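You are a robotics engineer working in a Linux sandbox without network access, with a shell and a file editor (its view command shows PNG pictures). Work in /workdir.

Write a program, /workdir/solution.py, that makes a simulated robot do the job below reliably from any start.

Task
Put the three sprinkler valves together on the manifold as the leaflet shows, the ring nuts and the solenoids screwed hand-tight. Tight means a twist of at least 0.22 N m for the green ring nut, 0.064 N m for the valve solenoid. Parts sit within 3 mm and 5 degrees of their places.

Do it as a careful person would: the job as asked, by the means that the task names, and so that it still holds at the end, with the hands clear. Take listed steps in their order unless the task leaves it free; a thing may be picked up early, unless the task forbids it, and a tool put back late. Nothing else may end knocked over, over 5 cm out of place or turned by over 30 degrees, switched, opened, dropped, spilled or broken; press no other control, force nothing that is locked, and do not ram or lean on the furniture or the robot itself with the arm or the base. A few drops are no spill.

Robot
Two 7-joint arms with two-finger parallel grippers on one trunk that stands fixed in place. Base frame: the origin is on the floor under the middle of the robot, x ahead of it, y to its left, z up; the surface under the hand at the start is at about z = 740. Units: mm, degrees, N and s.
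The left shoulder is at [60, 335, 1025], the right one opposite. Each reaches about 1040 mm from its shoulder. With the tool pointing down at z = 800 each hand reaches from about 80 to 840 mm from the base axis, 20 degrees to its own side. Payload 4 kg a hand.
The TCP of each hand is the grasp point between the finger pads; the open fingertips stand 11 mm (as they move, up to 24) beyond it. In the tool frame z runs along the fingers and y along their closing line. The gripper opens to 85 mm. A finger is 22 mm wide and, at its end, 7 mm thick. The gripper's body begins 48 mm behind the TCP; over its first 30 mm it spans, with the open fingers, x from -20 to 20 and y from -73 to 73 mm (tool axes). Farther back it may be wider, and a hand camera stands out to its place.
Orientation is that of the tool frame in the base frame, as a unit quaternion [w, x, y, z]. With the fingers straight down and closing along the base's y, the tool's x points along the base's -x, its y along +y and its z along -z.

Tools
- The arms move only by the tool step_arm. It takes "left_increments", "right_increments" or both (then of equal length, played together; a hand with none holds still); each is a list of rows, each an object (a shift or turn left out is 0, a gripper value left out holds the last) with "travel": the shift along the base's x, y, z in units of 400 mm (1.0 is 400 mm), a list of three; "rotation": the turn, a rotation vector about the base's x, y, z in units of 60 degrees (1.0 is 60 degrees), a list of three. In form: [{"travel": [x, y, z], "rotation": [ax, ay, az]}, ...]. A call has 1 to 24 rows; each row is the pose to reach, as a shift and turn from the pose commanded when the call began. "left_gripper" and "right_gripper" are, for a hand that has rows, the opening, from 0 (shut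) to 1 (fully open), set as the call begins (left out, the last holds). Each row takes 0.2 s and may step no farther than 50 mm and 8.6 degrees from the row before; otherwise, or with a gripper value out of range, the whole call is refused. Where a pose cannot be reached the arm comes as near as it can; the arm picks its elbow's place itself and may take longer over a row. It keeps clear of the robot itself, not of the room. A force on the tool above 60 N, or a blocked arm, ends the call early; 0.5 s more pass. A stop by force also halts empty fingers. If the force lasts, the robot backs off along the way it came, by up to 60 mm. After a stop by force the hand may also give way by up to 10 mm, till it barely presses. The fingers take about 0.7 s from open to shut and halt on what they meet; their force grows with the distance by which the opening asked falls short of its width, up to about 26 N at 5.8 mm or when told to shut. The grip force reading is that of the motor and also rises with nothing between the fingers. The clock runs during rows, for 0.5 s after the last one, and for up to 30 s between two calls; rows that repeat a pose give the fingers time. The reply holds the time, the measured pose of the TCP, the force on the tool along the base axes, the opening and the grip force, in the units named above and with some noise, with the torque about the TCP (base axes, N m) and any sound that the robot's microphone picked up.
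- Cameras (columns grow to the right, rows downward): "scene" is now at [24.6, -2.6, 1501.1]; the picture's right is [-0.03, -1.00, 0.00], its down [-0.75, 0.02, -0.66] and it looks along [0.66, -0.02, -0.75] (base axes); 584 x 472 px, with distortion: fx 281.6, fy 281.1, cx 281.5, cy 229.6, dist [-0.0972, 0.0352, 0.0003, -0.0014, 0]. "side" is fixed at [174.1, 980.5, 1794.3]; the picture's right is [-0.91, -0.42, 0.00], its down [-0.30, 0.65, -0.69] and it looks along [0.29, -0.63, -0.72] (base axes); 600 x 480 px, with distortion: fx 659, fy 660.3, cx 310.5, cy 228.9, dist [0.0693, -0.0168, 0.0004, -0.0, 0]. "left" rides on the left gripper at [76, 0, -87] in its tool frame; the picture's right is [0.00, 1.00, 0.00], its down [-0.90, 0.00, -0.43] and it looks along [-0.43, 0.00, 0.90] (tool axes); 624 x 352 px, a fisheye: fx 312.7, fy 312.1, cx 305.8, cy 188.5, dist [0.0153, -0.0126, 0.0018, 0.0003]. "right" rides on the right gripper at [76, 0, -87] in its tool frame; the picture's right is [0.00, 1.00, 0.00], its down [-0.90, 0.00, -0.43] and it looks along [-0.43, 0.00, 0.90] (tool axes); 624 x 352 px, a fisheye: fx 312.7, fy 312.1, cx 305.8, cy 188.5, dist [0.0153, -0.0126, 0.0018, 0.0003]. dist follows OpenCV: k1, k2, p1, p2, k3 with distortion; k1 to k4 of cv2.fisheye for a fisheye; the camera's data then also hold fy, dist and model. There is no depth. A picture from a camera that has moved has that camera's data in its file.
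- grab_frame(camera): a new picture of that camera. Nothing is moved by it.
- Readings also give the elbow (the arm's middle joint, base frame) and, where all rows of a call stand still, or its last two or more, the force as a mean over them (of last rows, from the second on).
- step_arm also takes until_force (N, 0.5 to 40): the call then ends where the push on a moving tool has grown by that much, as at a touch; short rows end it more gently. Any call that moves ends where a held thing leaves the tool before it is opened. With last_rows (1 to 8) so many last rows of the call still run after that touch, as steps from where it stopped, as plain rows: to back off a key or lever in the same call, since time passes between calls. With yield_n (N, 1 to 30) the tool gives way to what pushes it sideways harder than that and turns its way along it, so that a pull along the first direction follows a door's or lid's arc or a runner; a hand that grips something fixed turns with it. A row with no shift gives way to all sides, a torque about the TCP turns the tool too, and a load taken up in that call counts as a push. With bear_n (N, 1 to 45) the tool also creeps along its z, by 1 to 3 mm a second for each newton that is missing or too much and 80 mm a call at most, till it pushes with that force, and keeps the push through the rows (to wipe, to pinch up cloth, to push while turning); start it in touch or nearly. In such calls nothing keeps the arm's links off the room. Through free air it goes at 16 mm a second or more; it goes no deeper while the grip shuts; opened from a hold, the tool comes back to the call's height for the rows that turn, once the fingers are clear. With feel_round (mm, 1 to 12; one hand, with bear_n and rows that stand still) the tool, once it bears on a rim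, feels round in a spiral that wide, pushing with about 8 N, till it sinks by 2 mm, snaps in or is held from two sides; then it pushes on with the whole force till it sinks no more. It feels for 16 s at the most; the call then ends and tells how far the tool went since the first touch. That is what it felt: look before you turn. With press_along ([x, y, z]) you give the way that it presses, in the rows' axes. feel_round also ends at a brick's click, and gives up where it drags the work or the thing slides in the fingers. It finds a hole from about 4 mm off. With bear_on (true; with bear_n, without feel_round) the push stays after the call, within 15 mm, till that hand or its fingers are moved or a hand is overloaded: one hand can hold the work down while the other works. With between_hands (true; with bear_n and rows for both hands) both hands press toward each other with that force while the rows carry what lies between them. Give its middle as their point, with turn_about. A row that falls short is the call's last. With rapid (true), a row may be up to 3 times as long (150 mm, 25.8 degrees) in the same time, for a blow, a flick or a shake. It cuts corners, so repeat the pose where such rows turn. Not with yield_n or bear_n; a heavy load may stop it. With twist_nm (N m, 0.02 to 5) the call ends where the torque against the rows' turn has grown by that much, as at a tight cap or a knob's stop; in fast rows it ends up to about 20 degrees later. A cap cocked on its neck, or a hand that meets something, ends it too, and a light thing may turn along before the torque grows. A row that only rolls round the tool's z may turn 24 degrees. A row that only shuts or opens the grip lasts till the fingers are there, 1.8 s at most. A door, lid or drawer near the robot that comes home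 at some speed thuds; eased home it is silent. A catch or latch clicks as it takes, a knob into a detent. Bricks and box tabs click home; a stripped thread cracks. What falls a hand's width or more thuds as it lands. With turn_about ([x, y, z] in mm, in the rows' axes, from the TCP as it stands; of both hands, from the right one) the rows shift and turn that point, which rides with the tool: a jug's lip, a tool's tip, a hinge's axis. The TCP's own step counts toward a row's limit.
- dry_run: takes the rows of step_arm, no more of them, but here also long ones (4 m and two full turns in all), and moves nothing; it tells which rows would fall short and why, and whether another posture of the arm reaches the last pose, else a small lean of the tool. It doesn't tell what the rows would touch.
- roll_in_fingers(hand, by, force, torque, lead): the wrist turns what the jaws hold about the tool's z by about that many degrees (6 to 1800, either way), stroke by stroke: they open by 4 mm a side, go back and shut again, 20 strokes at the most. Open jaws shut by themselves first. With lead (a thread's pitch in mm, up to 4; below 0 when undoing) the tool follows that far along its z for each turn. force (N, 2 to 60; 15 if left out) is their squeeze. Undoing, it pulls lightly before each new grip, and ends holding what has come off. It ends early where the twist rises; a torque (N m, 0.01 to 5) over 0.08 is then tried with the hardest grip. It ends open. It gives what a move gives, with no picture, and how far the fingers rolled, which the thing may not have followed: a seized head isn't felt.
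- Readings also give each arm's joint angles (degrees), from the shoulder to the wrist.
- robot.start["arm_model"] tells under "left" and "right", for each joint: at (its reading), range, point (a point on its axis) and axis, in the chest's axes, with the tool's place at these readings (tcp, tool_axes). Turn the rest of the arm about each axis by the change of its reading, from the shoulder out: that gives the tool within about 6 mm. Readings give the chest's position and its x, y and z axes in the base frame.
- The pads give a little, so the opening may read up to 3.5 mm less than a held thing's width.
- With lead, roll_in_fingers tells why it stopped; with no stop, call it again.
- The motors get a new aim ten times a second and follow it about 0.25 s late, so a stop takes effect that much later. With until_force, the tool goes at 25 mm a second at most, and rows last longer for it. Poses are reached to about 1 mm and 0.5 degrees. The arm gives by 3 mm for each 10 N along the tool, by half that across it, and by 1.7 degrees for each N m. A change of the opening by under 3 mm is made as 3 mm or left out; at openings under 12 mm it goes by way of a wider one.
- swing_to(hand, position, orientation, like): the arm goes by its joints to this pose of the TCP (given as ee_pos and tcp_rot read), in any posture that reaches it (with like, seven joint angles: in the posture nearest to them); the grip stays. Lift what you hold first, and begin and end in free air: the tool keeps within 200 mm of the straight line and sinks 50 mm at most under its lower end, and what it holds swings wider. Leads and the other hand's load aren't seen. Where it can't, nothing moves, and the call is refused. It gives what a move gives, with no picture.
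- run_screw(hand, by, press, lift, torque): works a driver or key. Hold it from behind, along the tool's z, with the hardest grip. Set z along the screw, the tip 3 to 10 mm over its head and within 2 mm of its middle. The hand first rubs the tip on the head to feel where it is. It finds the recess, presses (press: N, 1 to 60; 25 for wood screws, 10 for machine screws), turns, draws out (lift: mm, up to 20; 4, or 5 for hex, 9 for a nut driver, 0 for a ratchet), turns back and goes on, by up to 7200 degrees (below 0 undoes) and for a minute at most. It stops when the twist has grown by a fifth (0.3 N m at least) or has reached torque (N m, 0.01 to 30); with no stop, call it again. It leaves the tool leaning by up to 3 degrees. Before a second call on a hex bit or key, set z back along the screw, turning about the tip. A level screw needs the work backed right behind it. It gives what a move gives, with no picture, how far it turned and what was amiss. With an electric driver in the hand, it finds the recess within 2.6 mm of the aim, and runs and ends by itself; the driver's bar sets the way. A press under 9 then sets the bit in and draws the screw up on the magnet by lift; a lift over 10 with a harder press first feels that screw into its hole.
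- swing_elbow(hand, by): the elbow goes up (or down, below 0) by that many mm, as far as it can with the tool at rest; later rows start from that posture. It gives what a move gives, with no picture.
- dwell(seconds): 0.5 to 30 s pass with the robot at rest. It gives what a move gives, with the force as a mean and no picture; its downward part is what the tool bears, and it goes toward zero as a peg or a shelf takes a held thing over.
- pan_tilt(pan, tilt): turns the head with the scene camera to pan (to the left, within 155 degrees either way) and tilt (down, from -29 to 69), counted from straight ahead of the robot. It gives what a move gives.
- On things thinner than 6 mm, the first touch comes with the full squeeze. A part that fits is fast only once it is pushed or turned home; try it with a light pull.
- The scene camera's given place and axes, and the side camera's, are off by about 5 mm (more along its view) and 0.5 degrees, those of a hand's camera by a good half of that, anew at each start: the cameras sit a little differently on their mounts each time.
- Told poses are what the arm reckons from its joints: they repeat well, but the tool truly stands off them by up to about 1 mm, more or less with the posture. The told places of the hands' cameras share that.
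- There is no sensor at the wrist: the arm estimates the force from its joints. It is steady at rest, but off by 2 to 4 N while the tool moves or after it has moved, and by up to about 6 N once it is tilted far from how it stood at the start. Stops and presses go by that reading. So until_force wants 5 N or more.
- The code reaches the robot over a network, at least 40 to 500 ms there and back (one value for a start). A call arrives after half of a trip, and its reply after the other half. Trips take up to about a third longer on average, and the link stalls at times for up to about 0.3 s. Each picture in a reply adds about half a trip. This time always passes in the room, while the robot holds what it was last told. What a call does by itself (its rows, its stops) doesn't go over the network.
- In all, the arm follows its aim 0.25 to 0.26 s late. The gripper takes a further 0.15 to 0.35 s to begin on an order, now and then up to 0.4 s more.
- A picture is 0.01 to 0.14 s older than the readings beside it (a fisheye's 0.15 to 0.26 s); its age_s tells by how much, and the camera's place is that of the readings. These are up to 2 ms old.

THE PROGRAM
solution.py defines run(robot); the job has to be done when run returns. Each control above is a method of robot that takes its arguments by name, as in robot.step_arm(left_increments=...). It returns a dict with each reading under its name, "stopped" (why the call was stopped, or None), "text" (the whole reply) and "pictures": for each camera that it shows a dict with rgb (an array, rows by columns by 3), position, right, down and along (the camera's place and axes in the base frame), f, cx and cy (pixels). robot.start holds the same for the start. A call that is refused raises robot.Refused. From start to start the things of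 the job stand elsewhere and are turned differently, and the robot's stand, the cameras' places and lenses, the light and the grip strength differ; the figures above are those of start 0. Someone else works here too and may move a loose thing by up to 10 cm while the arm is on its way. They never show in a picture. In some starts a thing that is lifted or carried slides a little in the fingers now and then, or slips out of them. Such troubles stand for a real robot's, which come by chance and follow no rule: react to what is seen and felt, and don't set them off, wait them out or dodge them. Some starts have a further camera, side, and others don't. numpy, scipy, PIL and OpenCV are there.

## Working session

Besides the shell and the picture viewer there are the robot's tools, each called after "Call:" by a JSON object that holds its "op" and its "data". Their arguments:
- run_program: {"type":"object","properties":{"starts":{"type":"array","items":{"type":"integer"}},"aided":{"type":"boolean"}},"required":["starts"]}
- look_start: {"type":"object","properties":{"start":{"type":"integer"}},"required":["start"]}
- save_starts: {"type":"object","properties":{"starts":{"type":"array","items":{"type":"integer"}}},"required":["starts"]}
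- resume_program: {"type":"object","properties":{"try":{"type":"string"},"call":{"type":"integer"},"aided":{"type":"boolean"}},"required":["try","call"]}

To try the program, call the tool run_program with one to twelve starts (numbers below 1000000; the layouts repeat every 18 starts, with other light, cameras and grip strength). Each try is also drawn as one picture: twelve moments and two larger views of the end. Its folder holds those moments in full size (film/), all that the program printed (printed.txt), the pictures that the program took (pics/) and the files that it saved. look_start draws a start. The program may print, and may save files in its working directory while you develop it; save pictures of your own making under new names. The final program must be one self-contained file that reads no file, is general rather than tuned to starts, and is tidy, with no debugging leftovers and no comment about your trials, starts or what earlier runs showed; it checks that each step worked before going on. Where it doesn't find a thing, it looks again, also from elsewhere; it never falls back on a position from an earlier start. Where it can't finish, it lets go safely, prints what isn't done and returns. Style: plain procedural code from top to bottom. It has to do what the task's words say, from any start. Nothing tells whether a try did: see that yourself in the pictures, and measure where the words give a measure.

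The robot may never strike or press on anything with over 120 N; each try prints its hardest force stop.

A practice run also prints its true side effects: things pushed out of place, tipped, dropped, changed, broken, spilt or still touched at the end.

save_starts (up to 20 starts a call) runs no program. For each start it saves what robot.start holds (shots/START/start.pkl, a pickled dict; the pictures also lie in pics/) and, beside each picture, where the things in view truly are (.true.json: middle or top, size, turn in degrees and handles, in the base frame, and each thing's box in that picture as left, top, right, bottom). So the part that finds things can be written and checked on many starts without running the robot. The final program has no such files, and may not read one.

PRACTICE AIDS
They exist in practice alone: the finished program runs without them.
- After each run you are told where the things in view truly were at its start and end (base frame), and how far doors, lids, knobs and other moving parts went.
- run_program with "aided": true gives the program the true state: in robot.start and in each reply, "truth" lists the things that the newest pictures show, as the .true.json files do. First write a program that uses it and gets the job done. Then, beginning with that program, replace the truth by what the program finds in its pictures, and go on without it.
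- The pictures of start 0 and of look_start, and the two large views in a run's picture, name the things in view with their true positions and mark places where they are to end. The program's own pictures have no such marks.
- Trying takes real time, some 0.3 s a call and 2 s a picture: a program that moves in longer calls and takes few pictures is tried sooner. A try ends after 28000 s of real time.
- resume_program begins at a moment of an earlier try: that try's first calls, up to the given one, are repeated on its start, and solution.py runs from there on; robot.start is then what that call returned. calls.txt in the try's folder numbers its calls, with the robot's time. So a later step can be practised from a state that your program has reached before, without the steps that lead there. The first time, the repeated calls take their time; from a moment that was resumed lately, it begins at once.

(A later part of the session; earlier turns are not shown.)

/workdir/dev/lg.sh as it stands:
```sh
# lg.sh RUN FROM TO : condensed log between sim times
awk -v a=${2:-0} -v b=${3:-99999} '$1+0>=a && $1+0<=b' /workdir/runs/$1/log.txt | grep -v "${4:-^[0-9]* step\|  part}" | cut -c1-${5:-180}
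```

Call:
{"op": "run_program", "data": {"starts": [36,37,38,39,40,41,42,43,44,45,46,47], "aided": true}}

```text
start 36: the program ran to its end; ended at 380 s after 200 calls; force stops 0; side effects: none; picture: runs/018_start36/film.png
truly, at the start (base frame, mm): sprinkler manifold middle [551.0, 62.0, 773.0], turned 92.0 degrees; valve diaphragm middle [514.0, 290.0, 753.0], turned -30.0 degrees; valve spring middle [591.0, 321.0, 749.0], turned -148.0 degrees; valve bonnet middle [345.0, -60.0, 756.0], turned -176.0 degrees; valve diaphragm middle [781.0, 388.0, 753.0], turned 146.0 degrees; valve spring middle [430.0, 165.0, 749.0], turned 166.0 degrees; valve bonnet middle [402.0, -154.0, 756.0], turned -100.0 degrees; valve diaphragm middle [678.0, 109.0, 753.0], turned -14.0 degrees; valve spring middle [656.0, 330.0, 749.0], turned 119.0 degrees; valve bonnet middle [587.0, -146.0, 756.0], turned 110.0 degrees; green ring nut middle [500.0, -233.0, 749.0], turned 78.0 degrees; valve solenoid middle [461.0, -152.0, 754.0], turned -124.0 degrees; green ring nut middle [413.0, -340.0, 749.0], turned 122.0 degrees; valve solenoid middle [404.0, 223.0, 754.0], turned -45.0 degrees; green ring nut middle [636.0, -281.0, 749.0], turned -90.0 degrees; valve solenoid middle [330.0, 359.0, 754.0], turned -30.0 degrees
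truly, at the end (base frame, mm): sprinkler manifold middle [551.0, 62.0, 773.0], turned 92.0 degrees; valve diaphragm middle [514.0, 290.0, 753.0], turned -30.0 degrees; valve spring middle [570.0, -34.0, 808.0], turned 166.0 degrees; valve bonnet middle [569.0, -33.0, 816.0], turned -160.0 degrees; valve diaphragm middle [781.0, 388.0, 753.0], turned 146.0 degrees; valve spring middle [430.0, 165.0, 749.0], turned 166.0 degrees; valve bonnet middle [402.0, -154.0, 756.0], turned -100.0 degrees; valve diaphragm middle [570.0, -33.0, 800.0], turned -29.0 degrees; valve spring middle [656.0, 330.0, 749.0], turned 119.0 degrees; valve bonnet middle [587.0, -146.0, 756.0], turned 110.0 degrees; green ring nut middle [500.0, -233.0, 749.0], turned 78.0 degrees; valve solenoid middle [461.0, -152.0, 754.0], turned -124.0 degrees; green ring nut middle [385.0, -292.0, 749.0], turned 122.0 degrees; valve solenoid middle [404.0, 223.0, 754.0], turned -45.0 degrees; green ring nut middle [636.0, -281.0, 749.0], turned -90.0 degrees; valve solenoid middle [330.0, 359.0, 754.0], turned -30.0 degrees
FRONT valve: the left arm cannot follow its way
FRONT valve: the left arm cannot follow its way
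FRONT valve: the left arm cannot follow its way
FRONT valve: the left arm cannot follow its way
FRONT valve: the left arm cannot follow its way
FRONT valve: the left arm cannot follow its way
FRONT valve: the left arm cannot follow its way
FRONT valve: the left arm cannot follow its way
FRONT valve: the left arm cannot follow its way
FRONT valve: the left arm cannot follow its way
built [3, 0, 0]

start 37: the program ran to its end; ended at 958 s after 432 calls; force stops 0; side effects: none; picture: runs/018_start37/film.png
truly, at the start (base frame, mm): sprinkler manifold middle [480.0, 200.0, 773.0], turned -90.0 degrees; valve diaphragm middle [422.0, 447.0, 753.0], turned 149.0 degrees; valve spring middle [621.0, 433.0, 749.0], turned -94.0 degrees; valve bonnet middle [708.0, -20.0, 756.0], turned 65.0 degrees; valve diaphragm middle [633.0, 188.0, 753.0], turned -148.0 degrees; valve spring middle [615.0, 269.0, 749.0], turned -152.0 degrees; valve bonnet middle [328.0, -157.0, 756.0], turned -97.0 degrees; valve diaphragm middle [631.0, 337.0, 753.0], turned 20.0 degrees; valve spring middle [351.0, 585.0, 749.0], turned 122.0 degrees; valve bonnet middle [354.0, -59.0, 756.0], turned 142.0 degrees; green ring nut middle [468.0, -222.0, 749.0], turned -71.0 degrees; valve solenoid middle [329.0, 327.0, 754.0], turned -51.0 degrees; green ring nut middle [444.0, -76.0, 749.0], turned -171.0 degrees; valve solenoid middle [268.0, 276.0, 754.0], turned 148.0 degrees; green ring nut middle [546.0, -129.0, 749.0], turned -90.0 degrees; valve solenoid middle [347.0, 93.0, 754.0], turned 85.0 degrees
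truly, at the end (base frame, mm): sprinkler manifold middle [482.0, 199.0, 773.0], turned -91.0 degrees; valve diaphragm middle [469.0, 294.0, 800.0], turned 118.0 degrees; valve spring middle [621.0, 433.0, 749.0], turned -94.0 degrees; valve bonnet middle [708.0, -20.0, 756.0], turned 65.0 degrees; valve diaphragm middle [633.0, 188.0, 753.0], turned -148.0 degrees; valve spring middle [615.0, 269.0, 749.0], turned -152.0 degrees; valve bonnet middle [328.0, -157.0, 756.0], turned -97.0 degrees; valve diaphragm middle [631.0, 337.0, 753.0], turned 20.0 degrees; valve spring middle [469.0, 293.0, 808.0], turned 70.0 degrees; valve bonnet middle [468.0, 294.0, 816.0], turned -171.0 degrees; green ring nut middle [468.0, -222.0, 749.0], turned -71.0 degrees; valve solenoid middle [335.0, -28.0, 754.0], turned -88.0 degrees; green ring nut middle [469.0, 294.0, 805.0], turned -14.0 degrees; valve solenoid middle [268.0, 276.0, 754.0], turned 148.0 degrees; green ring nut middle [546.0, -129.0, 749.0], turned -90.0 degrees; valve solenoid middle [347.0, 93.0, 754.0], turned 85.0 degrees
FRONT valve: the spring does not go into its place
FRONT valve: the right arm cannot follow its way
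FRONT valve: the right arm cannot follow its way
FRONT valve: the right arm cannot follow its way
FRONT valve: the right arm cannot follow its way
FRONT valve: the right arm cannot follow its way
FRONT valve: the right arm cannot follow its way
FRONT valve: the right arm cannot follow its way
FRONT valve: the right arm cannot follow its way
FRONT valve: the right arm cannot follow its way
FRONT valve: the right arm cannot follow its way
built [4, 0, 0]

start 38: the program ran to its end; ended at 1303 s after 521 calls; force stops 0; side effects: none; picture: runs/018_start38/film.png
truly, at the start (base frame, mm): sprinkler manifold middle [510.0, 94.0, 773.0], turned 87.0 degrees; valve diaphragm middle [415.0, 415.0, 753.0], turned 96.0 degrees; valve spring middle [421.0, 532.0, 749.0], turned 119.0 degrees; valve bonnet middle [403.0, -203.0, 756.0], turned 70.0 degrees; valve diaphragm middle [332.0, 266.0, 753.0], turned 168.0 degrees; valve spring middle [482.0, 300.0, 749.0], turned 53.0 degrees; valve bonnet middle [375.0, -87.0, 756.0], turned 175.0 degrees; valve diaphragm middle [586.0, 436.0, 753.0], turned -168.0 degrees; valve spring middle [443.0, 315.0, 749.0], turned 84.0 degrees; valve bonnet middle [654.0, -77.0, 756.0], turned -61.0 degrees; green ring nut middle [410.0, -293.0, 749.0], turned 84.0 degrees; valve solenoid middle [400.0, 353.0, 754.0], turned -25.0 degrees; green ring nut middle [572.0, -199.0, 749.0], turned 87.0 degrees; valve solenoid middle [346.0, 173.0, 754.0], turned 61.0 degrees; green ring nut middle [698.0, -228.0, 749.0], turned -97.0 degrees; valve solenoid middle [649.0, 24.0, 754.0], turned -166.0 degrees
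truly, at the end (base frame, mm): sprinkler manifold middle [513.0, 92.0, 773.0], turned 88.0 degrees; valve diaphragm middle [532.0, 186.0, 800.0], turned 67.0 degrees; valve spring middle [531.0, 186.0, 808.0], turned 50.0 degrees; valve bonnet middle [524.0, -4.0, 816.0], turned 88.0 degrees; valve diaphragm middle [528.0, 91.0, 800.0], turned 150.0 degrees; valve spring middle [528.0, 90.0, 808.0], turned 21.0 degrees; valve bonnet middle [528.0, 90.0, 816.0], turned -155.0 degrees; valve diaphragm middle [524.0, -4.0, 800.0], turned 144.0 degrees; valve spring middle [524.0, -4.0, 808.0], turned 50.0 degrees; valve bonnet middle [532.0, 185.0, 816.0], turned -47.0 degrees; green ring nut middle [408.0, -267.0, 749.0], turned 84.0 degrees; valve solenoid middle [400.0, 353.0, 754.0], turned -25.0 degrees; green ring nut middle [524.0, -4.0, 805.0], turned -83.0 degrees; valve solenoid middle [346.0, 173.0, 754.0], turned 61.0 degrees; green ring nut middle [528.0, 91.0, 805.0], turned 11.0 degrees; valve solenoid middle [524.0, -4.0, 849.0], turned -169.0 degrees
BEDS valve: the left arm cannot follow its way
BEDS valve: the left arm cannot follow its way
BEDS valve: the left arm cannot follow its way
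BEDS valve: the left arm cannot follow its way
BEDS valve: the left arm cannot follow its way
BEDS valve: the left arm cannot follow its way
BEDS valve: the left arm cannot follow its way
BEDS valve: the left arm cannot follow its way
BEDS valve: the left arm cannot follow its way
BEDS valve: the left arm cannot follow its way
built [5, 4, 3]

start 39: the program ran to its end; ended at 1709 s after 638 calls; force stops 0; side effects: none; picture: runs/018_start39/film.png
truly, at the start (base frame, mm): sprinkler manifold middle [465.0, 151.0, 773.0], turned -98.0 degrees; valve diaphragm middle [544.0, 523.0, 753.0], turned -91.0 degrees; valve spring middle [600.0, 224.0, 749.0], turned 53.0 degrees; valve bonnet middle [322.0, -214.0, 756.0], turned 89.0 degrees; valve diaphragm middle [370.0, 473.0, 753.0], turned -98.0 degrees; valve spring middle [356.0, 395.0, 749.0], turned 178.0 degrees; valve bonnet middle [323.0, -325.0, 756.0], turned 84.0 degrees; valve diaphragm middle [576.0, 387.0, 753.0], turned -55.0 degrees; valve spring middle [511.0, 430.0, 749.0], turned 14.0 degrees; valve bonnet middle [520.0, -133.0, 756.0], turned -95.0 degrees; green ring nut middle [428.0, -139.0, 749.0], turned -58.0 degrees; valve solenoid middle [219.0, 303.0, 754.0], turned 34.0 degrees; green ring nut middle [302.0, -127.0, 749.0], turned -57.0 degrees; valve solenoid middle [205.0, -131.0, 754.0], turned 176.0 degrees; green ring nut middle [559.0, -247.0, 749.0], turned 146.0 degrees; valve solenoid middle [316.0, 333.0, 754.0], turned -6.0 degrees
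truly, at the end (base frame, mm): sprinkler manifold middle [473.0, 149.0, 773.0], turned -100.0 degrees; valve diaphragm middle [458.0, 152.0, 800.0], turned -141.0 degrees; valve spring middle [440.0, 58.0, 808.0], turned 111.0 degrees; valve bonnet middle [458.0, 152.0, 816.0], turned 130.0 degrees; valve diaphragm middle [475.0, 245.0, 800.0], turned -148.0 degrees; valve spring middle [475.0, 245.0, 808.0], turned 143.0 degrees; valve bonnet middle [441.0, 58.0, 816.0], turned 113.0 degrees; valve diaphragm middle [440.0, 58.0, 800.0], turned -102.0 degrees; valve spring middle [458.0, 152.0, 808.0], turned -36.0 degrees; valve bonnet middle [475.0, 245.0, 816.0], turned -69.0 degrees; green ring nut middle [458.0, 152.0, 805.0], turned -36.0 degrees; valve solenoid middle [241.0, 277.0, 754.0], turned -91.0 degrees; green ring nut middle [475.0, 245.0, 805.0], turned 159.0 degrees; valve solenoid middle [475.0, 245.0, 849.0], turned -114.0 degrees; green ring nut middle [441.0, 58.0, 805.0], turned 70.0 degrees; valve solenoid middle [316.0, 333.0, 754.0], turned -6.0 degrees
FRONT valve: the fingers missed the spring
BACK valve: the right arm cannot follow its way
BACK valve: the right arm cannot follow its way
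BACK valve: the right arm cannot follow its way
BACK valve: the right arm cannot follow its way
BACK valve: the right arm cannot follow its way
BACK valve: the right arm cannot follow its way
BACK valve: the right arm cannot follow its way
BACK valve: the right arm cannot follow its way
BACK valve: the right arm cannot follow its way
BACK valve: the right arm cannot follow its way
built [5, 4, 4]

start 40: the program ran to its end; ended at 1102 s after 490 calls; force stops 0; side effects: none; picture: runs/018_start40/film.png
truly, at the start (base frame, mm): sprinkler manifold middle [530.0, 150.0, 773.0], turned -90.0 degrees; valve diaphragm middle [411.0, 351.0, 753.0], turned -89.0 degrees; valve spring middle [678.0, 221.0, 749.0], turned 70.0 degrees; valve bonnet middle [460.0, -55.0, 756.0], turned 112.0 degrees; valve diaphragm middle [600.0, 394.0, 753.0], turned 80.0 degrees; valve spring middle [328.0, 302.0, 749.0], turned 48.0 degrees; valve bonnet middle [342.0, -4.0, 756.0], turned 137.0 degrees; valve diaphragm middle [748.0, 500.0, 753.0], turned -134.0 degrees; valve spring middle [658.0, 325.0, 749.0], turned 4.0 degrees; valve bonnet middle [645.0, -42.0, 756.0], turned -176.0 degrees; green ring nut middle [337.0, -228.0, 749.0], turned -113.0 degrees; valve solenoid middle [409.0, 503.0, 754.0], turned 171.0 degrees; green ring nut middle [463.0, -251.0, 749.0], turned 140.0 degrees; valve solenoid middle [425.0, 83.0, 754.0], turned -12.0 degrees; green ring nut middle [567.0, -136.0, 749.0], turned -138.0 degrees; valve solenoid middle [474.0, -147.0, 754.0], turned -43.0 degrees
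truly, at the end (base frame, mm): sprinkler manifold middle [533.0, 148.0, 773.0], turned -90.0 degrees; valve diaphragm middle [518.0, 53.0, 800.0], turned -134.0 degrees; valve spring middle [518.0, 147.0, 808.0], turned 143.0 degrees; valve bonnet middle [519.0, 243.0, 816.0], turned 142.0 degrees; valve diaphragm middle [518.0, 243.0, 800.0], turned 62.0 degrees; valve spring middle [519.0, 53.0, 808.0], turned 18.0 degrees; valve bonnet middle [518.0, 53.0, 816.0], turned 153.0 degrees; valve diaphragm middle [518.0, 148.0, 800.0], turned -164.0 degrees; valve spring middle [518.0, 242.0, 808.0], turned -9.0 degrees; valve bonnet middle [518.0, 148.0, 816.0], turned -161.0 degrees; green ring nut middle [518.0, 148.0, 805.0], turned 105.0 degrees; valve solenoid middle [409.0, 503.0, 754.0], turned 171.0 degrees; green ring nut middle [463.0, -251.0, 749.0], turned 140.0 degrees; valve solenoid middle [425.0, 83.0, 754.0], turned -12.0 degrees; green ring nut middle [519.0, 243.0, 805.0], turned 65.0 degrees; valve solenoid middle [519.0, 243.0, 849.0], turned 90.0 degrees
BEDS valve: no nut within reach
BEDS valve: no nut within reach
BEDS valve: no nut within reach
built [5, 4, 3]

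start 41: the program crashed; ended at 488 s after 229 calls; force stops 0; side effects: valve solenoid is still touched; picture: runs/018_start41/film.png
truly, at the start (base frame, mm): sprinkler manifold middle [430.0, 250.0, 773.0], turned -90.0 degrees; valve diaphragm middle [306.0, 433.0, 753.0], turned 106.0 degrees; valve spring middle [218.0, 419.0, 749.0], turned -4.0 degrees; valve bonnet middle [373.0, 47.0, 756.0], turned -5.0 degrees; valve diaphragm middle [501.0, 461.0, 753.0], turned -31.0 degrees; valve spring middle [549.0, 297.0, 749.0], turned -81.0 degrees; valve bonnet middle [592.0, 226.0, 756.0], turned 46.0 degrees; valve diaphragm middle [522.0, 571.0, 753.0], turned 38.0 degrees; valve spring middle [422.0, 434.0, 749.0], turned 85.0 degrees; valve bonnet middle [577.0, 88.0, 756.0], turned -120.0 degrees; green ring nut middle [531.0, -8.0, 749.0], turned -31.0 degrees; valve solenoid middle [362.0, 588.0, 754.0], turned 39.0 degrees; green ring nut middle [303.0, -54.0, 749.0], turned -55.0 degrees; valve solenoid middle [243.0, 177.0, 754.0], turned -50.0 degrees; green ring nut middle [421.0, -92.0, 749.0], turned -120.0 degrees; valve solenoid middle [215.0, 42.0, 754.0], turned 141.0 degrees
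truly, at the end (base frame, mm): sprinkler manifold middle [431.0, 250.0, 773.0], turned -90.0 degrees; valve diaphragm middle [306.0, 433.0, 753.0], turned 106.0 degrees; valve spring middle [218.0, 419.0, 749.0], turned -4.0 degrees; valve bonnet middle [416.0, 345.0, 816.0], turned 41.0 degrees; valve diaphragm middle [416.0, 346.0, 800.0], turned -46.0 degrees; valve spring middle [416.0, 345.0, 808.0], turned -83.0 degrees; valve bonnet middle [592.0, 226.0, 756.0], turned 46.0 degrees; valve diaphragm middle [522.0, 571.0, 753.0], turned 38.0 degrees; valve spring middle [422.0, 434.0, 749.0], turned 85.0 degrees; valve bonnet middle [577.0, 88.0, 756.0], turned -120.0 degrees; green ring nut middle [531.0, -8.0, 749.0], turned -31.0 degrees; valve solenoid middle [362.0, 588.0, 754.0], turned 39.0 degrees; green ring nut middle [416.0, 345.0, 805.0], turned 177.0 degrees; valve solenoid middle [215.0, 182.0, 784.0], turned 125.0 degrees; green ring nut middle [421.0, -92.0, 749.0], turned -120.0 degrees; valve solenoid middle [215.0, 42.0, 754.0], turned 141.0 degrees
FRONT valve: the solenoid slipped out of the fingers
FRONT valve: the solenoid is not where it was seen
FRONT valve: the solenoid is not where it was seen
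FRONT valve: the right arm cannot follow its way
FRONT valve: the right arm cannot follow its way
FRONT valve: the right arm cannot follow its way
FRONT valve: the right arm cannot follow its way
FRONT valve: the right arm cannot follow its way
FRONT valve: the right arm cannot follow its way
FRONT valve: the right arm cannot follow its way
Traceback (most recent call last):
  File "solution.py", line 1473, in run
    free_hands()
    ~~~~~~~~~~^^
  File "solution.py", line 1391, in free_hands
    set_down()
    ~~~~~~~~^^
  File "solution.py", line 1207, in set_down
    travel(hand, above)
    ~~~~~~^^^^^^^^^^^^^
  File "solution.py", line 804, in travel
    raise RuntimeError(f"the {hand} arm cannot follow its way")
RuntimeError: the right arm cannot follow its way

start 42: the program ran to its end; ended at 1296 s after 583 calls; force stops 0; side effects: none; picture: runs/018_start42/film.png
truly, at the start (base frame, mm): sprinkler manifold middle [607.0, 245.0, 773.0], turned 77.0 degrees; valve diaphragm middle [633.0, 593.0, 753.0], turned 66.0 degrees; valve spring middle [460.0, 600.0, 749.0], turned 164.0 degrees; valve bonnet middle [552.0, 4.0, 756.0], turned 92.0 degrees; valve diaphragm middle [457.0, 461.0, 753.0], turned -170.0 degrees; valve spring middle [724.0, 503.0, 749.0], turned -124.0 degrees; valve bonnet middle [646.0, 3.0, 756.0], turned -59.0 degrees; valve diaphragm middle [550.0, 487.0, 753.0], turned -98.0 degrees; valve spring middle [697.0, 461.0, 749.0], turned 39.0 degrees; valve bonnet middle [391.0, 77.0, 756.0], turned -54.0 degrees; green ring nut middle [472.0, -12.0, 749.0], turned -63.0 degrees; valve solenoid middle [380.0, 416.0, 754.0], turned 14.0 degrees; green ring nut middle [516.0, -179.0, 749.0], turned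 -22.0 degrees; valve solenoid middle [404.0, 580.0, 754.0], turned -46.0 degrees; green ring nut middle [620.0, -89.0, 749.0], turned 77.0 degrees; valve solenoid middle [351.0, 290.0, 754.0], turned 178.0 degrees
truly, at the end (base frame, mm): sprinkler manifold middle [610.0, 242.0, 773.0], turned 72.0 degrees; valve diaphragm middle [653.0, 327.0, 800.0], turned 30.0 degrees; valve spring middle [624.0, 236.0, 808.0], turned 113.0 degrees; valve bonnet middle [624.0, 237.0, 816.0], turned 117.0 degrees; valve diaphragm middle [594.0, 146.0, 800.0], turned 153.0 degrees; valve spring middle [594.0, 146.0, 808.0], turned -159.0 degrees; valve bonnet middle [653.0, 327.0, 816.0], turned -4.0 degrees; valve diaphragm middle [624.0, 237.0, 800.0], turned -134.0 degrees; valve bonnet middle [594.0, 146.0, 816.0], turned -28.0 degrees; green ring nut middle [624.0, 237.0, 805.0], turned 131.0 degrees; valve solenoid middle [594.0, 146.0, 849.0], turned -77.0 degrees; green ring nut middle [516.0, -179.0, 749.0], turned -22.0 degrees; valve solenoid middle [404.0, 580.0, 754.0], turned -46.0 degrees; green ring nut middle [595.0, 147.0, 805.0], turned -100.0 degrees; valve solenoid middle [351.0, 290.0, 754.0], turned 178.0 degrees; solenoid holder middle [393.0, 298.0, 749.0], turned -95.0 degrees
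BACK valve: the bonnet is not where it was seen
BACK valve: the manifold is not where it was seen
BACK valve: the manifold is not where it was seen
BACK valve: the manifold is not where it was seen
BACK valve: the manifold is not where it was seen
BACK valve: the manifold is not where it was seen
BACK valve: the manifold is not where it was seen
BACK valve: the manifold is not where it was seen
BACK valve: the manifold is not where it was seen
BACK valve: the manifold is not where it was seen
BACK valve: the manifold is not where it was seen
built [5, 4, 3]

start 43: the program ran to its end; ended at 901 s after 440 calls; force stops 0; side effects: none; picture: runs/018_start43/film.png
truly, at the start (base frame, mm): sprinkler manifold middle [414.0, 148.0, 773.0], turned -93.0 degrees; valve diaphragm middle [446.0, 471.0, 753.0], turned 151.0 degrees; valve spring middle [589.0, 363.0, 749.0], turned 105.0 degrees; valve bonnet middle [501.0, -60.0, 756.0], turned 30.0 degrees; valve diaphragm middle [300.0, 369.0, 753.0], turned 107.0 degrees; valve spring middle [366.0, 451.0, 749.0], turned 50.0 degrees; valve bonnet middle [443.0, -262.0, 756.0], turned 164.0 degrees; valve diaphragm middle [231.0, 309.0, 753.0], turned 143.0 degrees; valve spring middle [726.0, 436.0, 749.0], turned 40.0 degrees; valve bonnet middle [475.0, 345.0, 756.0], turned -2.0 degrees; green ring nut middle [273.0, -228.0, 749.0], turned 82.0 degrees; valve solenoid middle [551.0, 150.0, 754.0], turned 93.0 degrees; green ring nut middle [439.0, -162.0, 749.0], turned 11.0 degrees; valve solenoid middle [207.0, -153.0, 754.0], turned 133.0 degrees; green ring nut middle [607.0, -104.0, 749.0], turned 66.0 degrees; valve solenoid middle [268.0, 29.0, 754.0], turned 22.0 degrees
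truly, at the end (base frame, mm): sprinkler manifold middle [416.0, 152.0, 773.0], turned -93.0 degrees; valve diaphragm middle [406.0, 248.0, 800.0], turned 107.0 degrees; valve bonnet middle [406.0, 248.0, 816.0], turned 60.0 degrees; valve diaphragm middle [396.0, 58.0, 800.0], turned 62.0 degrees; valve spring middle [406.0, 248.0, 808.0], turned 51.0 degrees; valve bonnet middle [385.0, -268.0, 756.0], turned 179.0 degrees; valve diaphragm middle [401.0, 153.0, 800.0], turned 157.0 degrees; valve spring middle [396.0, 59.0, 808.0], turned 10.0 degrees; valve bonnet middle [401.0, 153.0, 816.0], turned -47.0 degrees; green ring nut middle [319.0, -118.0, 749.0], turned -136.0 degrees; valve solenoid middle [551.0, 150.0, 754.0], turned 93.0 degrees; green ring nut middle [439.0, -162.0, 749.0], turned 11.0 degrees; valve solenoid middle [406.0, 248.0, 849.0], turned -59.0 degrees; green ring nut middle [406.0, 248.0, 805.0], turned -91.0 degrees; valve solenoid middle [268.0, 29.0, 754.0], turned 22.0 degrees; pipe elbow middle [800.0, -350.0, 764.0], turned -65.0 degrees
FRONT valve: the nut slipped out of the fingers
BEDS valve: the left arm cannot follow its way
BEDS valve: the left arm cannot follow its way
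BEDS valve: the left arm cannot follow its way
BEDS valve: the left arm cannot follow its way
BEDS valve: the left arm cannot follow its way
BEDS valve: the left arm cannot follow its way
BEDS valve: the left arm cannot follow its way
BEDS valve: the left arm cannot follow its way
BEDS valve: the left arm cannot follow its way
BEDS valve: the left arm cannot follow its way
built [5, 3, 2]

start 44: the program ran to its end; ended at 1767 s after 696 calls; force stops 0; side effects: none; picture: runs/018_start44/film.png
truly, at the start (base frame, mm): sprinkler manifold middle [613.0, 101.0, 773.0], turned -84.0 degrees; valve diaphragm middle [685.0, 336.0, 753.0], turned 19.0 degrees; valve spring middle [474.0, 245.0, 749.0], turned 157.0 degrees; valve bonnet middle [498.0, -135.0, 756.0], turned -45.0 degrees; valve diaphragm middle [584.0, 351.0, 753.0], turned 136.0 degrees; valve spring middle [575.0, 428.0, 749.0], turned 90.0 degrees; valve bonnet middle [426.0, -232.0, 756.0], turned -121.0 degrees; valve diaphragm middle [816.0, 169.0, 753.0], turned -169.0 degrees; valve spring middle [738.0, 385.0, 749.0], turned 57.0 degrees; valve bonnet middle [660.0, -263.0, 756.0], turned 96.0 degrees; green ring nut middle [805.0, -112.0, 749.0], turned -2.0 degrees; valve solenoid middle [761.0, 168.0, 754.0], turned 6.0 degrees; green ring nut middle [775.0, 68.0, 749.0], turned 40.0 degrees; valve solenoid middle [453.0, 301.0, 754.0], turned -138.0 degrees; green ring nut middle [510.0, -315.0, 749.0], turned 179.0 degrees; valve solenoid middle [600.0, -162.0, 754.0], turned 56.0 degrees
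truly, at the end (base frame, mm): sprinkler manifold middle [618.0, 104.0, 773.0], turned -84.0 degrees; valve diaphragm middle [593.0, 197.0, 800.0], turned 5.0 degrees; valve spring middle [613.0, 7.0, 808.0], turned 143.0 degrees; valve bonnet middle [593.0, 197.0, 816.0], turned -14.0 degrees; valve diaphragm middle [603.0, 103.0, 800.0], turned 106.0 degrees; valve spring middle [593.0, 196.0, 808.0], turned 60.0 degrees; valve bonnet middle [604.0, 102.0, 816.0], turned -75.0 degrees; valve diaphragm middle [612.0, 8.0, 800.0], turned 163.0 degrees; valve spring middle [603.0, 103.0, 808.0], turned 27.0 degrees; valve bonnet middle [613.0, 8.0, 816.0], turned 110.0 degrees; green ring nut middle [613.0, 8.0, 805.0], turned 111.0 degrees; valve solenoid middle [604.0, 102.0, 849.0], turned 159.0 degrees; green ring nut middle [603.0, 103.0, 805.0], turned -164.0 degrees; valve solenoid middle [613.0, 8.0, 849.0], turned -120.0 degrees; green ring nut middle [593.0, 197.0, 805.0], turned 56.0 degrees; valve solenoid middle [593.0, 197.0, 849.0], turned -34.0 degrees
FRONT valve: the fingers missed the nut
FRONT valve: the nut is not where it was seen
built [5, 5, 5]

start 45: the program ran to its end; ended at 687 s after 301 calls; force stops 0; side effects: none; picture: runs/018_start45/film.png
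truly, at the start (base frame, mm): sprinkler manifold middle [571.0, 20.0, 773.0], turned -89.0 degrees; valve diaphragm middle [509.0, 362.0, 753.0], turned 31.0 degrees; valve spring middle [643.0, 294.0, 749.0], turned -17.0 degrees; valve bonnet middle [314.0, -101.0, 756.0], turned -112.0 degrees; valve diaphragm middle [438.0, -10.0, 753.0], turned 32.0 degrees; valve spring middle [429.0, 111.0, 749.0], turned 172.0 degrees; valve bonnet middle [295.0, -384.0, 756.0], turned -122.0 degrees; valve diaphragm middle [608.0, 368.0, 753.0], turned 56.0 degrees; valve spring middle [532.0, 225.0, 749.0], turned -32.0 degrees; valve bonnet middle [633.0, -191.0, 756.0], turned 110.0 degrees; green ring nut middle [390.0, -311.0, 749.0], turned -159.0 degrees; valve solenoid middle [280.0, 265.0, 754.0], turned 45.0 degrees; green ring nut middle [477.0, -326.0, 749.0], turned 172.0 degrees; valve solenoid middle [266.0, 167.0, 754.0], turned 16.0 degrees; green ring nut middle [415.0, -121.0, 749.0], turned -54.0 degrees; valve solenoid middle [354.0, -236.0, 754.0], turned -159.0 degrees
truly, at the end (base frame, mm): sprinkler manifold middle [572.0, 20.0, 773.0], turned -89.0 degrees; valve diaphragm middle [509.0, 362.0, 753.0], turned 31.0 degrees; valve spring middle [643.0, 294.0, 749.0], turned -17.0 degrees; valve bonnet middle [554.0, 114.0, 816.0], turned -82.0 degrees; valve diaphragm middle [554.0, 114.0, 800.0], turned 46.0 degrees; valve spring middle [429.0, 111.0, 749.0], turned 172.0 degrees; valve bonnet middle [295.0, -384.0, 756.0], turned -122.0 degrees; valve diaphragm middle [608.0, 368.0, 753.0], turned 56.0 degrees; valve spring middle [554.0, 114.0, 808.0], turned -47.0 degrees; valve bonnet middle [633.0, -191.0, 756.0], turned 110.0 degrees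; green ring nut middle [390.0, -311.0, 749.0], turned -159.0 degrees; valve solenoid middle [280.0, 265.0, 754.0], turned 45.0 degrees; green ring nut middle [477.0, -326.0, 749.0], turned 172.0 degrees; valve solenoid middle [312.0, 221.0, 754.0], turned 2.0 degrees; green ring nut middle [554.0, 114.0, 805.0], turned 149.0 degrees; valve solenoid middle [367.0, 289.0, 754.0], turned 32.0 degrees
FRONT valve: the holder is not where it was seen
FRONT valve: the solenoid slipped out of the fingers
FRONT valve: the holder is not where it was seen
FRONT valve: the solenoid is not where it was seen
FRONT valve: the solenoid slipped out of the fingers
FRONT valve: the right arm cannot follow its way
FRONT valve: the right arm cannot follow its way
FRONT valve: the right arm cannot follow its way
FRONT valve: the right arm cannot follow its way
FRONT valve: the right arm cannot follow its way
built [4, 0, 0]

start 46: the program ran to its end; ended at 1488 s after 641 calls; force stops 0; side effects: none; picture: runs/018_start46/film.png
truly, at the start (base frame, mm): sprinkler manifold middle [499.0, 110.0, 773.0], turned -92.0 degrees; valve diaphragm middle [300.0, 178.0, 753.0], turned 156.0 degrees; valve spring middle [501.0, 479.0, 749.0], turned 47.0 degrees; valve bonnet middle [370.0, -81.0, 756.0], turned 92.0 degrees; valve diaphragm middle [345.0, 366.0, 753.0], turned 79.0 degrees; valve spring middle [552.0, 363.0, 749.0], turned 133.0 degrees; valve bonnet middle [581.0, -270.0, 756.0], turned 39.0 degrees; valve diaphragm middle [581.0, 459.0, 753.0], turned 120.0 degrees; valve spring middle [628.0, 215.0, 749.0], turned -112.0 degrees; valve bonnet middle [576.0, -130.0, 756.0], turned 33.0 degrees; green ring nut middle [366.0, -299.0, 749.0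], turned 36.0 degrees; valve solenoid middle [315.0, 295.0, 754.0], turned -102.0 degrees; green ring nut middle [443.0, -165.0, 749.0], turned -116.0 degrees; valve solenoid middle [607.0, 318.0, 754.0], turned 109.0 degrees; green ring nut middle [763.0, -143.0, 749.0], turned -158.0 degrees; valve solenoid middle [300.0, 11.0, 754.0], turned 122.0 degrees
truly, at the end (base frame, mm): sprinkler manifold middle [503.0, 107.0, 773.0], turned -91.0 degrees; valve diaphragm middle [486.0, 12.0, 800.0], turned 141.0 degrees; valve spring middle [491.0, 202.0, 808.0], turned 22.0 degrees; valve bonnet middle [490.0, 202.0, 816.0], turned 118.0 degrees; valve diaphragm middle [491.0, 202.0, 800.0], turned 44.0 degrees; valve spring middle [488.0, 106.0, 808.0], turned 108.0 degrees; valve bonnet middle [486.0, 12.0, 816.0], turned 39.0 degrees; valve diaphragm middle [489.0, 107.0, 800.0], turned 76.0 degrees; valve spring middle [486.0, 11.0, 808.0], turned -38.0 degrees; valve bonnet middle [488.0, 107.0, 816.0], turned 49.0 degrees; green ring nut middle [491.0, 202.0, 805.0], turned 165.0 degrees; valve solenoid middle [363.0, 300.0, 754.0], turned -92.0 degrees; green ring nut middle [488.0, 107.0, 805.0], turned 73.0 degrees; valve solenoid middle [607.0, 318.0, 754.0], turned 109.0 degrees; green ring nut middle [486.0, 12.0, 805.0], turned 44.0 degrees; valve solenoid middle [490.0, 202.0, 849.0], turned -16.0 degrees
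FRONT valve: the right arm cannot follow its way
BEDS valve: the fingers missed the spring
BEDS valve: the spring is not where it was seen
BACK valve: the right arm cannot follow its way
BACK valve: the right arm cannot follow its way
BACK valve: the right arm cannot follow its way
BACK valve: the right arm cannot follow its way
BACK valve: the right arm cannot follow its way
BACK valve: the right arm cannot follow its way
BACK valve: the right arm cannot follow its way
BACK valve: the right arm cannot follow its way
BACK valve: the right arm cannot follow its way
BACK valve: the right arm cannot follow its way
built [5, 4, 4]

start 47: the program ran to its end; ended at 361 s after 205 calls; force stops 0; side effects: none; picture: runs/018_start47/film.png
truly, at the start (base frame, mm): sprinkler manifold middle [635.0, 76.0, 773.0], turned -90.0 degrees; valve diaphragm middle [516.0, 374.0, 753.0], turned -128.0 degrees; valve spring middle [522.0, 145.0, 749.0], turned 71.0 degrees; valve bonnet middle [497.0, -120.0, 756.0], turned 64.0 degrees; valve diaphragm middle [871.0, 364.0, 753.0], turned -5.0 degrees; valve spring middle [641.0, 284.0, 749.0], turned -156.0 degrees; valve bonnet middle [579.0, -161.0, 756.0], turned -50.0 degrees; valve diaphragm middle [595.0, 487.0, 753.0], turned 79.0 degrees; valve spring middle [763.0, 174.0, 749.0], turned 82.0 degrees; valve bonnet middle [760.0, -152.0, 756.0], turned 158.0 degrees; green ring nut middle [454.0, -210.0, 749.0], turned 19.0 degrees; valve solenoid middle [455.0, 368.0, 754.0], turned 12.0 degrees; green ring nut middle [495.0, -346.0, 749.0], turned 15.0 degrees; valve solenoid middle [550.0, 292.0, 754.0], turned 180.0 degrees; green ring nut middle [593.0, -269.0, 749.0], turned 72.0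 degrees; valve solenoid middle [762.0, -43.0, 754.0], turned -92.0 degrees
truly, at the end (base frame, mm): sprinkler manifold middle [635.0, 76.0, 773.0], turned -90.0 degrees; valve diaphragm middle [516.0, 374.0, 753.0], turned -128.0 degrees; valve spring middle [522.0, 145.0, 749.0], turned 71.0 degrees; valve bonnet middle [497.0, -120.0, 756.0], turned 64.0 degrees; valve diaphragm middle [871.0, 364.0, 753.0], turned -5.0 degrees; valve spring middle [641.0, 284.0, 749.0], turned -156.0 degrees; valve bonnet middle [579.0, -161.0, 756.0], turned -50.0 degrees; valve diaphragm middle [595.0, 487.0, 753.0], turned 79.0 degrees; valve spring middle [763.0, 174.0, 749.0], turned 82.0 degrees; valve bonnet middle [760.0, -152.0, 756.0], turned 158.0 degrees; green ring nut middle [454.0, -210.0, 749.0], turned 19.0 degrees; valve solenoid middle [455.0, 368.0, 754.0], turned 12.0 degrees; green ring nut middle [495.0, -346.0, 749.0], turned 15.0 degrees; valve solenoid middle [550.0, 292.0, 754.0], turned 180.0 degrees; green ring nut middle [593.0, -269.0, 749.0], turned 72.0 degrees; valve solenoid middle [762.0, -43.0, 754.0], turned -92.0 degrees
FRONT valve: the holder is not where it was seen
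FRONT valve: the holder is not where it was seen
FRONT valve: the holder is not where it was seen
FRONT valve: the holder is not where it was seen
FRONT valve: the holder is not where it was seen
FRONT valve: the holder is not where it was seen
FRONT valve: the holder is not where it was seen
FRONT valve: the holder is not where it was seen
FRONT valve: the holder is not where it was seen
FRONT valve: the holder is not where it was seen
built [0, 0, 0]
```

```bash
cd /workdir; for s in 36 37 38 39 41 43 45 46; do echo == $s; grep -m1 -B3 -A3 " DRY" runs/018_start$s/log.txt | grep -v "TROUBLE\|=====" | cut -c1-520; done
```

```text
== 36
341 step right 4 {right_gripper: 1.00} [ 619.9 -369.7 1040.  -183.6   -0.4] w 85.20 F [-2.5  0.9 -2.2]  
347 step left 22 {left_gripper: 0.92} [ 554.7  321.6 1039.5 -186.5    0.2] w 78.40 F [ 0.3  0.3 -0.5]  
352 step left 22 {left_gripper: 0.92} [ 496.4 -115.5 1040.1 -236.6   -0.1] w 78.40 F [ 0.1  0.8 -1.1]  
352 DRY left hand would fall short: row 5, 6, 7, 8, 9, 10, 11, 12, 13, 14, 15, 16, 17, 18, 19, 20 (row 5: the arm would meet the other arm; short by 6.0 mm and 1.0 degrees; another posture of the arm reaches the last pose) [ 42.5  48.3 -11.1  34.4   8.5  97.7   7.9] [ 376.3 -263.4  834.  -255.     0. ] (687.21, 0.00, 75.72, 167.14, 1220.95)
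352 CHOICE nut [ 384. -292.  749.] left [ 384.  -292.   763.7  105.     0. ] True 0.01
== 37
578 step right 4 {right_gripper: 0.00} [ 325.1   -4.1  769.4 -180.    33.2] w 27.20 F [0.5 0.2 0.6]  
580 step right 6 {} [ 325.2   -3.7  799.2 -180.    33.2] w 27.20 F [-0.2  0.1 -0.7]  
580 holder way right 60.00 170 33.24 (645.81, 57.28, 77.11, 50.85, 1156.11)
580 DRY right hand would fall short: row 13, 14, 15, 16, 17, 18, 19 (row 13: the arm would meet the other arm; short by 8.0 mm and 3.0 degrees; no clear posture reaches the last pose from here; it does with the tool turned by [8.0, -1.0, 13.0] degrees about the base axes) [ 42.3  51.4   9.7  85.8 -26.7  74.3 -19.8] [ 300.5  262.   821.4 -190.   -56.8] (643.02, 56.82, 78.50, 53.05, 1180.11)
585 step right 8 {} [ 349.3  -28.4  789.7 -180.    33.2] w 27.20 F [0.2 1.  0.3]  
== 38
1268 step right 3 {right_gripper: 1.00} [ 620.6 -370.  1039.7 -183.7    0.1] w 84.90 F [-1.3  1.6 -1.5]  
1275 step left 22 {left_gripper: 0.92} [ 557.6  319.5 1039.6 -194.8    0.4] w 78.30 F [-0.4  1.2  0. ]  
1280 step left 22 {left_gripper: 0.92} [ 495.6 -124.4 1040.6 -253.7   -0. ] w 78.30 F [-0.1  0.4  0. ]  
1280 DRY left hand would fall short: row 6, 7, 8, 9, 10, 11, 12, 13 (row 6: the arm would meet the other arm; short by 23.0 mm and 3.0 degrees; another posture of the arm reaches the last pose) [ 41.7  50.4 -16.9  30.7  12.8  99.9  23.2] [ 408.  -238.4  834.  -270.     0. ] (681.16, 0.00, 74.28, 148.75, 1228.56)
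1280 CHOICE nut [ 408. -268.  749.] left [ 408.  -268.   763.7   90.     0. ] True 1.02
== 39
1548 VIEW 71 right
1548 measured solenoid [240.7 275.5 754. ] coarse [-0.16  0.12  0.  ] 178.94 share 0.61 like 0.79 TRUTH d=[0.34 1.47 0.  ] tilt 90
1548 GRASP solenoid right [224.3 275.8 766.8 178.9 -45. ] True cost 2.48 opening 47.60
1548 DRY right hand would fall short: row 5, 6, 7, 8, 9, 10, 11, 12, 13 (row 5: the arm would meet the robot's body; short by 3.0 mm and 7.0 degrees; no clear posture reaches the last pose from here; it does with the tool turned by [11.0, 0.0, 11.0] degrees about the base axes) [ 83.2  54.9  16.7  58.4 -14.5  68.5 -69.5] [ 224.3  275.8  808.8 -181.1  -45. ] (617.27, 49.50, 67.60, 57.33, 1223.10)
1554 step right 4 {right_gripper: 0.72} [ 210.3  285.2  838.6 -181.5   -0.1] w 61.10 F [ 1.3 -0.6  0.2]  
== 41
466 step right 4 {right_gripper: 0.00} [ 226.   189.3  769.1 -145.2   32.7] w 27.60 F [-1.4  1.5  1.6]  
468 step right 6 {} [ 226.1  189.7  799.2 -145.2   32.7] w 27.60 F [-1.   1.5 -1.7]  
468 holder way right 0.00 170 32.65 (577.53, 59.53, 71.95, 38.61, 1202.63)
468 DRY right hand would fall short: row 16, 17, 18, 19, 20 (row 16: the arm would meet the other arm; short by 3.0 mm and 6.0 degrees; another posture of the arm reaches the last pose) [ 68.   69.3  14.   42.6 -26.3  99.7 -21.9] [ 283.9  191.9  821.8 -190.   -57.3] (574.26, 58.74, 73.47, 41.26, 1227.45)
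468 DRY right hand would fall short: row 13, 14, 15, 16, 17, 18, 19, 20, 21, 22 (row 13: the arm would meet the other arm; short by 2.0 mm and 9.0 degrees; no clear posture reaches the last pose from here; it does with the tool turned by [7.0, 13.0, 0.0] degrees about the base axes) [ 68.   69.3  14.   42.6 -26.3  99.7 -21.9] [204.5 194.6 789.1 -30.   32.7] (613.61, 29.24, 73.01, 226.26, 1238.97)
== 43
875 step right 4 {right_gripper: 1.00} [ 619.9 -369.3 1040.  -183.7    0. ] w 84.80 F [-1.5  0.4  0.3]  
880 step left 22 {left_gripper: 0.62} [ 549.5  309.  1040.4 -182.1   -0.1] w 53.30 F [-1.2 -0.3 -1.6]  
886 step left 22 {left_gripper: 0.62} [ 465.  -134.8 1038.7 -227.6    0.2] w 53.30 F [-1.9  1.1 -1.6]  
886 DRY left hand would fall short: row 3, 4, 5, 6, 7, 8, 9, 10, 11, 12, 13, 14, 15, 16, 17 (row 3: the arm would meet the other arm; short by 18.0 mm and 2.0 degrees; another posture of the arm reaches the last pose) [ 45.1  47.1 -12.3  37.1   9.   96.6  -4.8] [ 369.2 -242.4  841.5 -240.     0. ] (667.00, 0.00, 71.86, 181.83, 1248.78)
886 CHOICE bonnet [ 384.  -268.   756.5] left [ 384.  -268.   775.8  120.     0. ] True 0.00
== 45
650 step left 22 {left_gripper: 1.00} [ 388.1  508.7 1039.5 -152.1    0.1] w 85.30 F [-0.3  0.6  1.9]  
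652 step left 7 {left_gripper: 1.00} [ 350.6  570.  1039.8 -141.2    0. ] w 85.30 F [-2.7  0.4  1.5]  
657 step right 22 {right_gripper: 0.56} [ 516.2   59.2 1039.4  -97.4   -0.1] w 48.00 F [ 0.9  1.6 -2.1]  
657 DRY right hand would fall short: row 12, 13 (row 12: the arm would meet the other arm; short by 11.0 mm and 2.0 degrees; another posture of the arm reaches the last pose) [ 46.4  42.7  16.2  45.3 -10.9  92.9  47.7] [301.  244.7 839.  -45.9   0. ] (639.85, 0.00, 66.53, 246.70, 1273.55)
657 CHOICE solenoid [280.4 265.9 754. ] right [272.8 273.6 769.7 -45.   25. ] True 3.33
== 46
437 step right 4 {right_gripper: 0.00} [ 308.3   17.4  769.4 -148.1   25.3] w 27.60 F [-0.6 -0.5 -0.7]  
439 step right 6 {} [ 308.5   17.4  799.3 -148.1   25.1] w 27.60 F [ 2.9 -2.2 -0.1]  
439 holder way right 60.00 160 25.27 (607.12, 60.95, 80.78, 37.62, 1159.45)
439 DRY right hand would fall short: row 16, 17, 18, 19, 20 (row 16: the arm would meet the other arm; short by 11.0 mm and 7.0 degrees; no clear posture reaches the last pose from here; it does with the tool turned by [6.0, -2.0, 14.0] degrees about the base axes) [ 50.9  49.9   3.2  83.4  -9.8  71.3 -11.3] [ 350.   165.9  818.9 -200.   -64.7] (601.82, 60.63, 81.95, 39.73, 1186.00)
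445 step right 11 {} [ 365.3  -67.1  789.4 -120.2   24.9] w 27.60 F [ 0.6 -3.1  0.8]  
```

```bash
cd /workdir; echo == 47; bash dev/lg.sh 018_start47 0 130 "^[0-9]* step\|  part\|VIEW" 200 | head -14; echo == 42; bash dev/lg.sh 018_start42 1120 1240 "^[0-9]* step\|  part" 170 | head -24; echo == 40; bash dev/lg.sh 018_start40 950 1000 "^[0-9]* step" 120 | grep -v "solenoid\|VIEW"| head; grep -m3 "part nut" runs/018_start40/log.txt
```

```text
== 47
0 elbow right [ 190.1 -511.8 1381.8] 1440.32
41 fixture manifold {at: [622.  76.   0.], yaw: 270, fit: 0.56} {at: [620.  76.   0.], yaw: 269.00, fit: 0.64}
41 fixture holder {at: [682.   4.   0.], yaw: 90, fit: 0.62} {at: [682.   4.   0.], yaw: 90.00, fit: 0.67}
41 ===== diaphragm 0
78 holder [798.9 106.1 102.6  10.7  -7.   -6.5   1.   -3.5  19.7] 0.24
78 TROUBLE the holder is not where it was seen
78 ===== diaphragm 0
101 holder [699.5 170.3  94.6  -2.1  11.6  27.1  -1.4   1.3  -5.5] 0.22
101 TROUBLE the holder is not where it was seen
101 ===== diaphragm 0
129 holder [703.6 148.6 122.6   4.6  16.6  -8.5  -3.4  -1.8  14.5] 0.17
129 TROUBLE the holder is not where it was seen
129 ===== diaphragm 0
== 42
1122 twist nut 0.41 z 820.10 [-0.13  0.61 -0.21] stopped in row 2 (left hand): the torque grew by the amount 
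1123 twist nut 0.00 z 820.10 [-0.15  0.66 -0.04] stopped in row 3 (left hand): the torque grew by the amount 
1135 VIEW 66 left
1135 manifold {at: [619.7 236.4   0. ], yaw: 73.42, fit: 0.48}
1135 TROUBLE the manifold is not where it was seen
1135 ===== nut 1
1152 twist nut 1.59 z 819.90 [ 0.06  0.03 -0.47] stopped in row 3 (left hand): the torque grew by the amount 
1153 twist nut 0.25 z 819.50 [-0.04  0.38 -0.19] stopped in row 4 (left hand): the torque grew by the amount 
1166 VIEW 67 left
1166 manifold {at: [621.7 236.4   0. ], yaw: 71.92, fit: 0.48}
1166 TROUBLE the manifold is not where it was seen
1166 ===== nut 1
1182 twist nut 0.67 z 819.60 [-0.18  0.65 -0.43] stopped in row 2 (left hand): the torque grew by the amount 
1183 twist nut -0.10 z 819.40 [-0.56  0.89  0.01] stopped in row 3 (left hand): the torque grew by the amount 
1196 VIEW 68 left
1196 manifold {at: [619.7 236.4   0. ], yaw: 71.92, fit: 0.47}
1196 TROUBLE the manifold is not where it was seen
1196 ===== nut 1
1213 twist nut 0.36 z 819.60 [-0.26  1.09 -0.31] stopped in row 2 (left hand): the torque grew by the amount 
1215 twist nut 0.41 z 819.50 [ 0.63 -1.11  0.31] stopped in row 4 (left hand): the torque grew by the amount 
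1227 VIEW 69 left
1227 manifold {at: [619.7 236.4   0. ], yaw: 70.42, fit: 0.47}
1227 TROUBLE the manifold is not where it was seen
1227 ===== nut 1
== 40
952 twist nut 42.98 z 818.40 [-0.37  0.35  0.14] 
957 twist nut 43.44 z 817.30 [-0.04  0.33  0.21] 
962 twist nut 43.25 z 816.10 [-0.28  0.27  0.08] 
967 twist nut 21.43 z 812.20 [-0.25 -0.35  0.02] stopped in row 13 (left hand): the torque grew by the amount
968 twist nut 0.24 z 812.10 [-0.1   0.13 -0.18] stopped in row 3 (left hand): the torque grew by the amount 
979 manifold {at: [519.9 146.4   0. ], yaw: -89.06, fit: 0.61}
979 on valve 1 bonnet [518.7 147.5 816.5] [-1.16  1.04  0.  ] share 0.62
979 on valve 2 bonnet [518.3  52.4 816.5] [-3.15  0.98  0.  ] share 0.80
979 ===== nut 2
38   part nut [ 335.4 -227.7  749. ] 0 1.00 like 0.68 range 416
38   part nut [ 462.6 -251.1  749. ] 0 1.00 like 0.78 range 402
38   part nut [ 565.8 -134.6  749. ] 0 1.00 like 0.67 range 430
```

```bash
cd /workdir; for s in 36 37 38 39 40 41 42 43 44 45 46; do grep -h " held " runs/018_start$s/log.txt | python3 -c "
import sys,re
o=[]
for l in sys.stdin:
    m=re.search(r'^(\d+) held (\w+) shift (\S+) TRUTH in tool d=\[(.*)\] tilt (\d+)',l)
    if not m: continue
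    d=[float(x) for x in m[4].split()]; s=float(m[3])
    if abs(s)>1.9 or max(map(abs,d))>1.9 or int(m[5])>2: o.append(f'{m[1]}:{m[2][:3]} s={s} d={d} t={m[5]}')
print($s,' | '.join(o)[:900])"; done; cat runs/018_*/log.txt | grep presence | awk '{k=$3; v=$4+0; if(!(k in mn)||v<mn[k])mn[k]=v; n[k]++} END{for(k in mn)print k,n[k],mn[k]}'
```

```text
36 149:spr s=0.4 d=[2.01, -0.32, 0.7] t=0 | 163:spr s=1.2 d=[2.07, -0.24, 0.6] t=0 | 176:spr s=5.6 d=[1.76, 0.47, -0.0] t=1 | 190:spr s=-6.0 d=[1.8, 0.39, -5.1] t=1
37 144:spr s=-2.8 d=[0.63, 0.21, -0.2] t=10 | 154:spr s=-0.4 d=[0.52, 0.35, 1.9] t=10 | 165:spr s=-0.4 d=[0.24, 0.15, 2.2] t=10 | 176:spr s=1.2 d=[0.73, 0.19, 2.5] t=8 | 187:spr s=0.0 d=[0.73, -0.25, 2.4] t=9
38 163:spr s=2.8 d=[-0.42, -0.18, -0.2] t=0 | 348:nut s=3.2 d=[-1.28, 0.03, 4.0] t=0 | 847:spr s=2.0 d=[1.54, -0.46, 0.2] t=0
39 119:dia s=-2.0 d=[-0.25, 0.26, -0.0] t=0 | 147:dia s=1.2 d=[-0.55, 0.01, 2.5] t=0 | 532:sol s=-4.4 d=[-1.86, -0.04, -0.82] t=0 | 545:sol s=1.2 d=[-2.05, 0.55, 3.44] t=0 | 558:sol s=1.6 d=[-2.21, 0.61, 3.69] t=0 | 887:spr s=-2.0 d=[-0.33, 0.57, -0.3] t=1
40 
41 165:bon s=2.0 d=[-0.52, -0.61, -0.0] t=0
42 678:spr s=4.4 d=[0.12, 0.41, 0.3] t=1
43 94:dia s=-2.0 d=[-0.72, -0.08, -0.7] t=1 | 128:spr s=-2.0 d=[-0.67, 0.24, 0.2] t=0 | 677:dia s=-2.0 d=[-0.01, 0.09, 0.0] t=0 | 786:spr s=-2.0 d=[-1.42, 0.29, -0.1] t=0
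44 97:dia s=-2.0 d=[0.13, 0.05, -0.2] t=1 | 500:sol s=2.0 d=[1.76, -0.48, 0.38] t=0
45 170:bon s=-2.4 d=[-0.47, 0.02, 0.2] t=1 | 181:bon s=-0.8 d=[-0.85, 0.72, 2.39] t=1
46 503:sol s=-2.4 d=[-0.89, 0.25, 0.11] t=1 | 731:spr s=-2.0 d=[0.37, 0.4, -2.9] t=0 | 806:spr s=-2.4 d=[0.31, 0.27, 0.1] t=1
solenoid 9 0.66
nut 19 0.81
spring 26 0.41
diaphragm 25 0.71
bonnet 24 0.52
```

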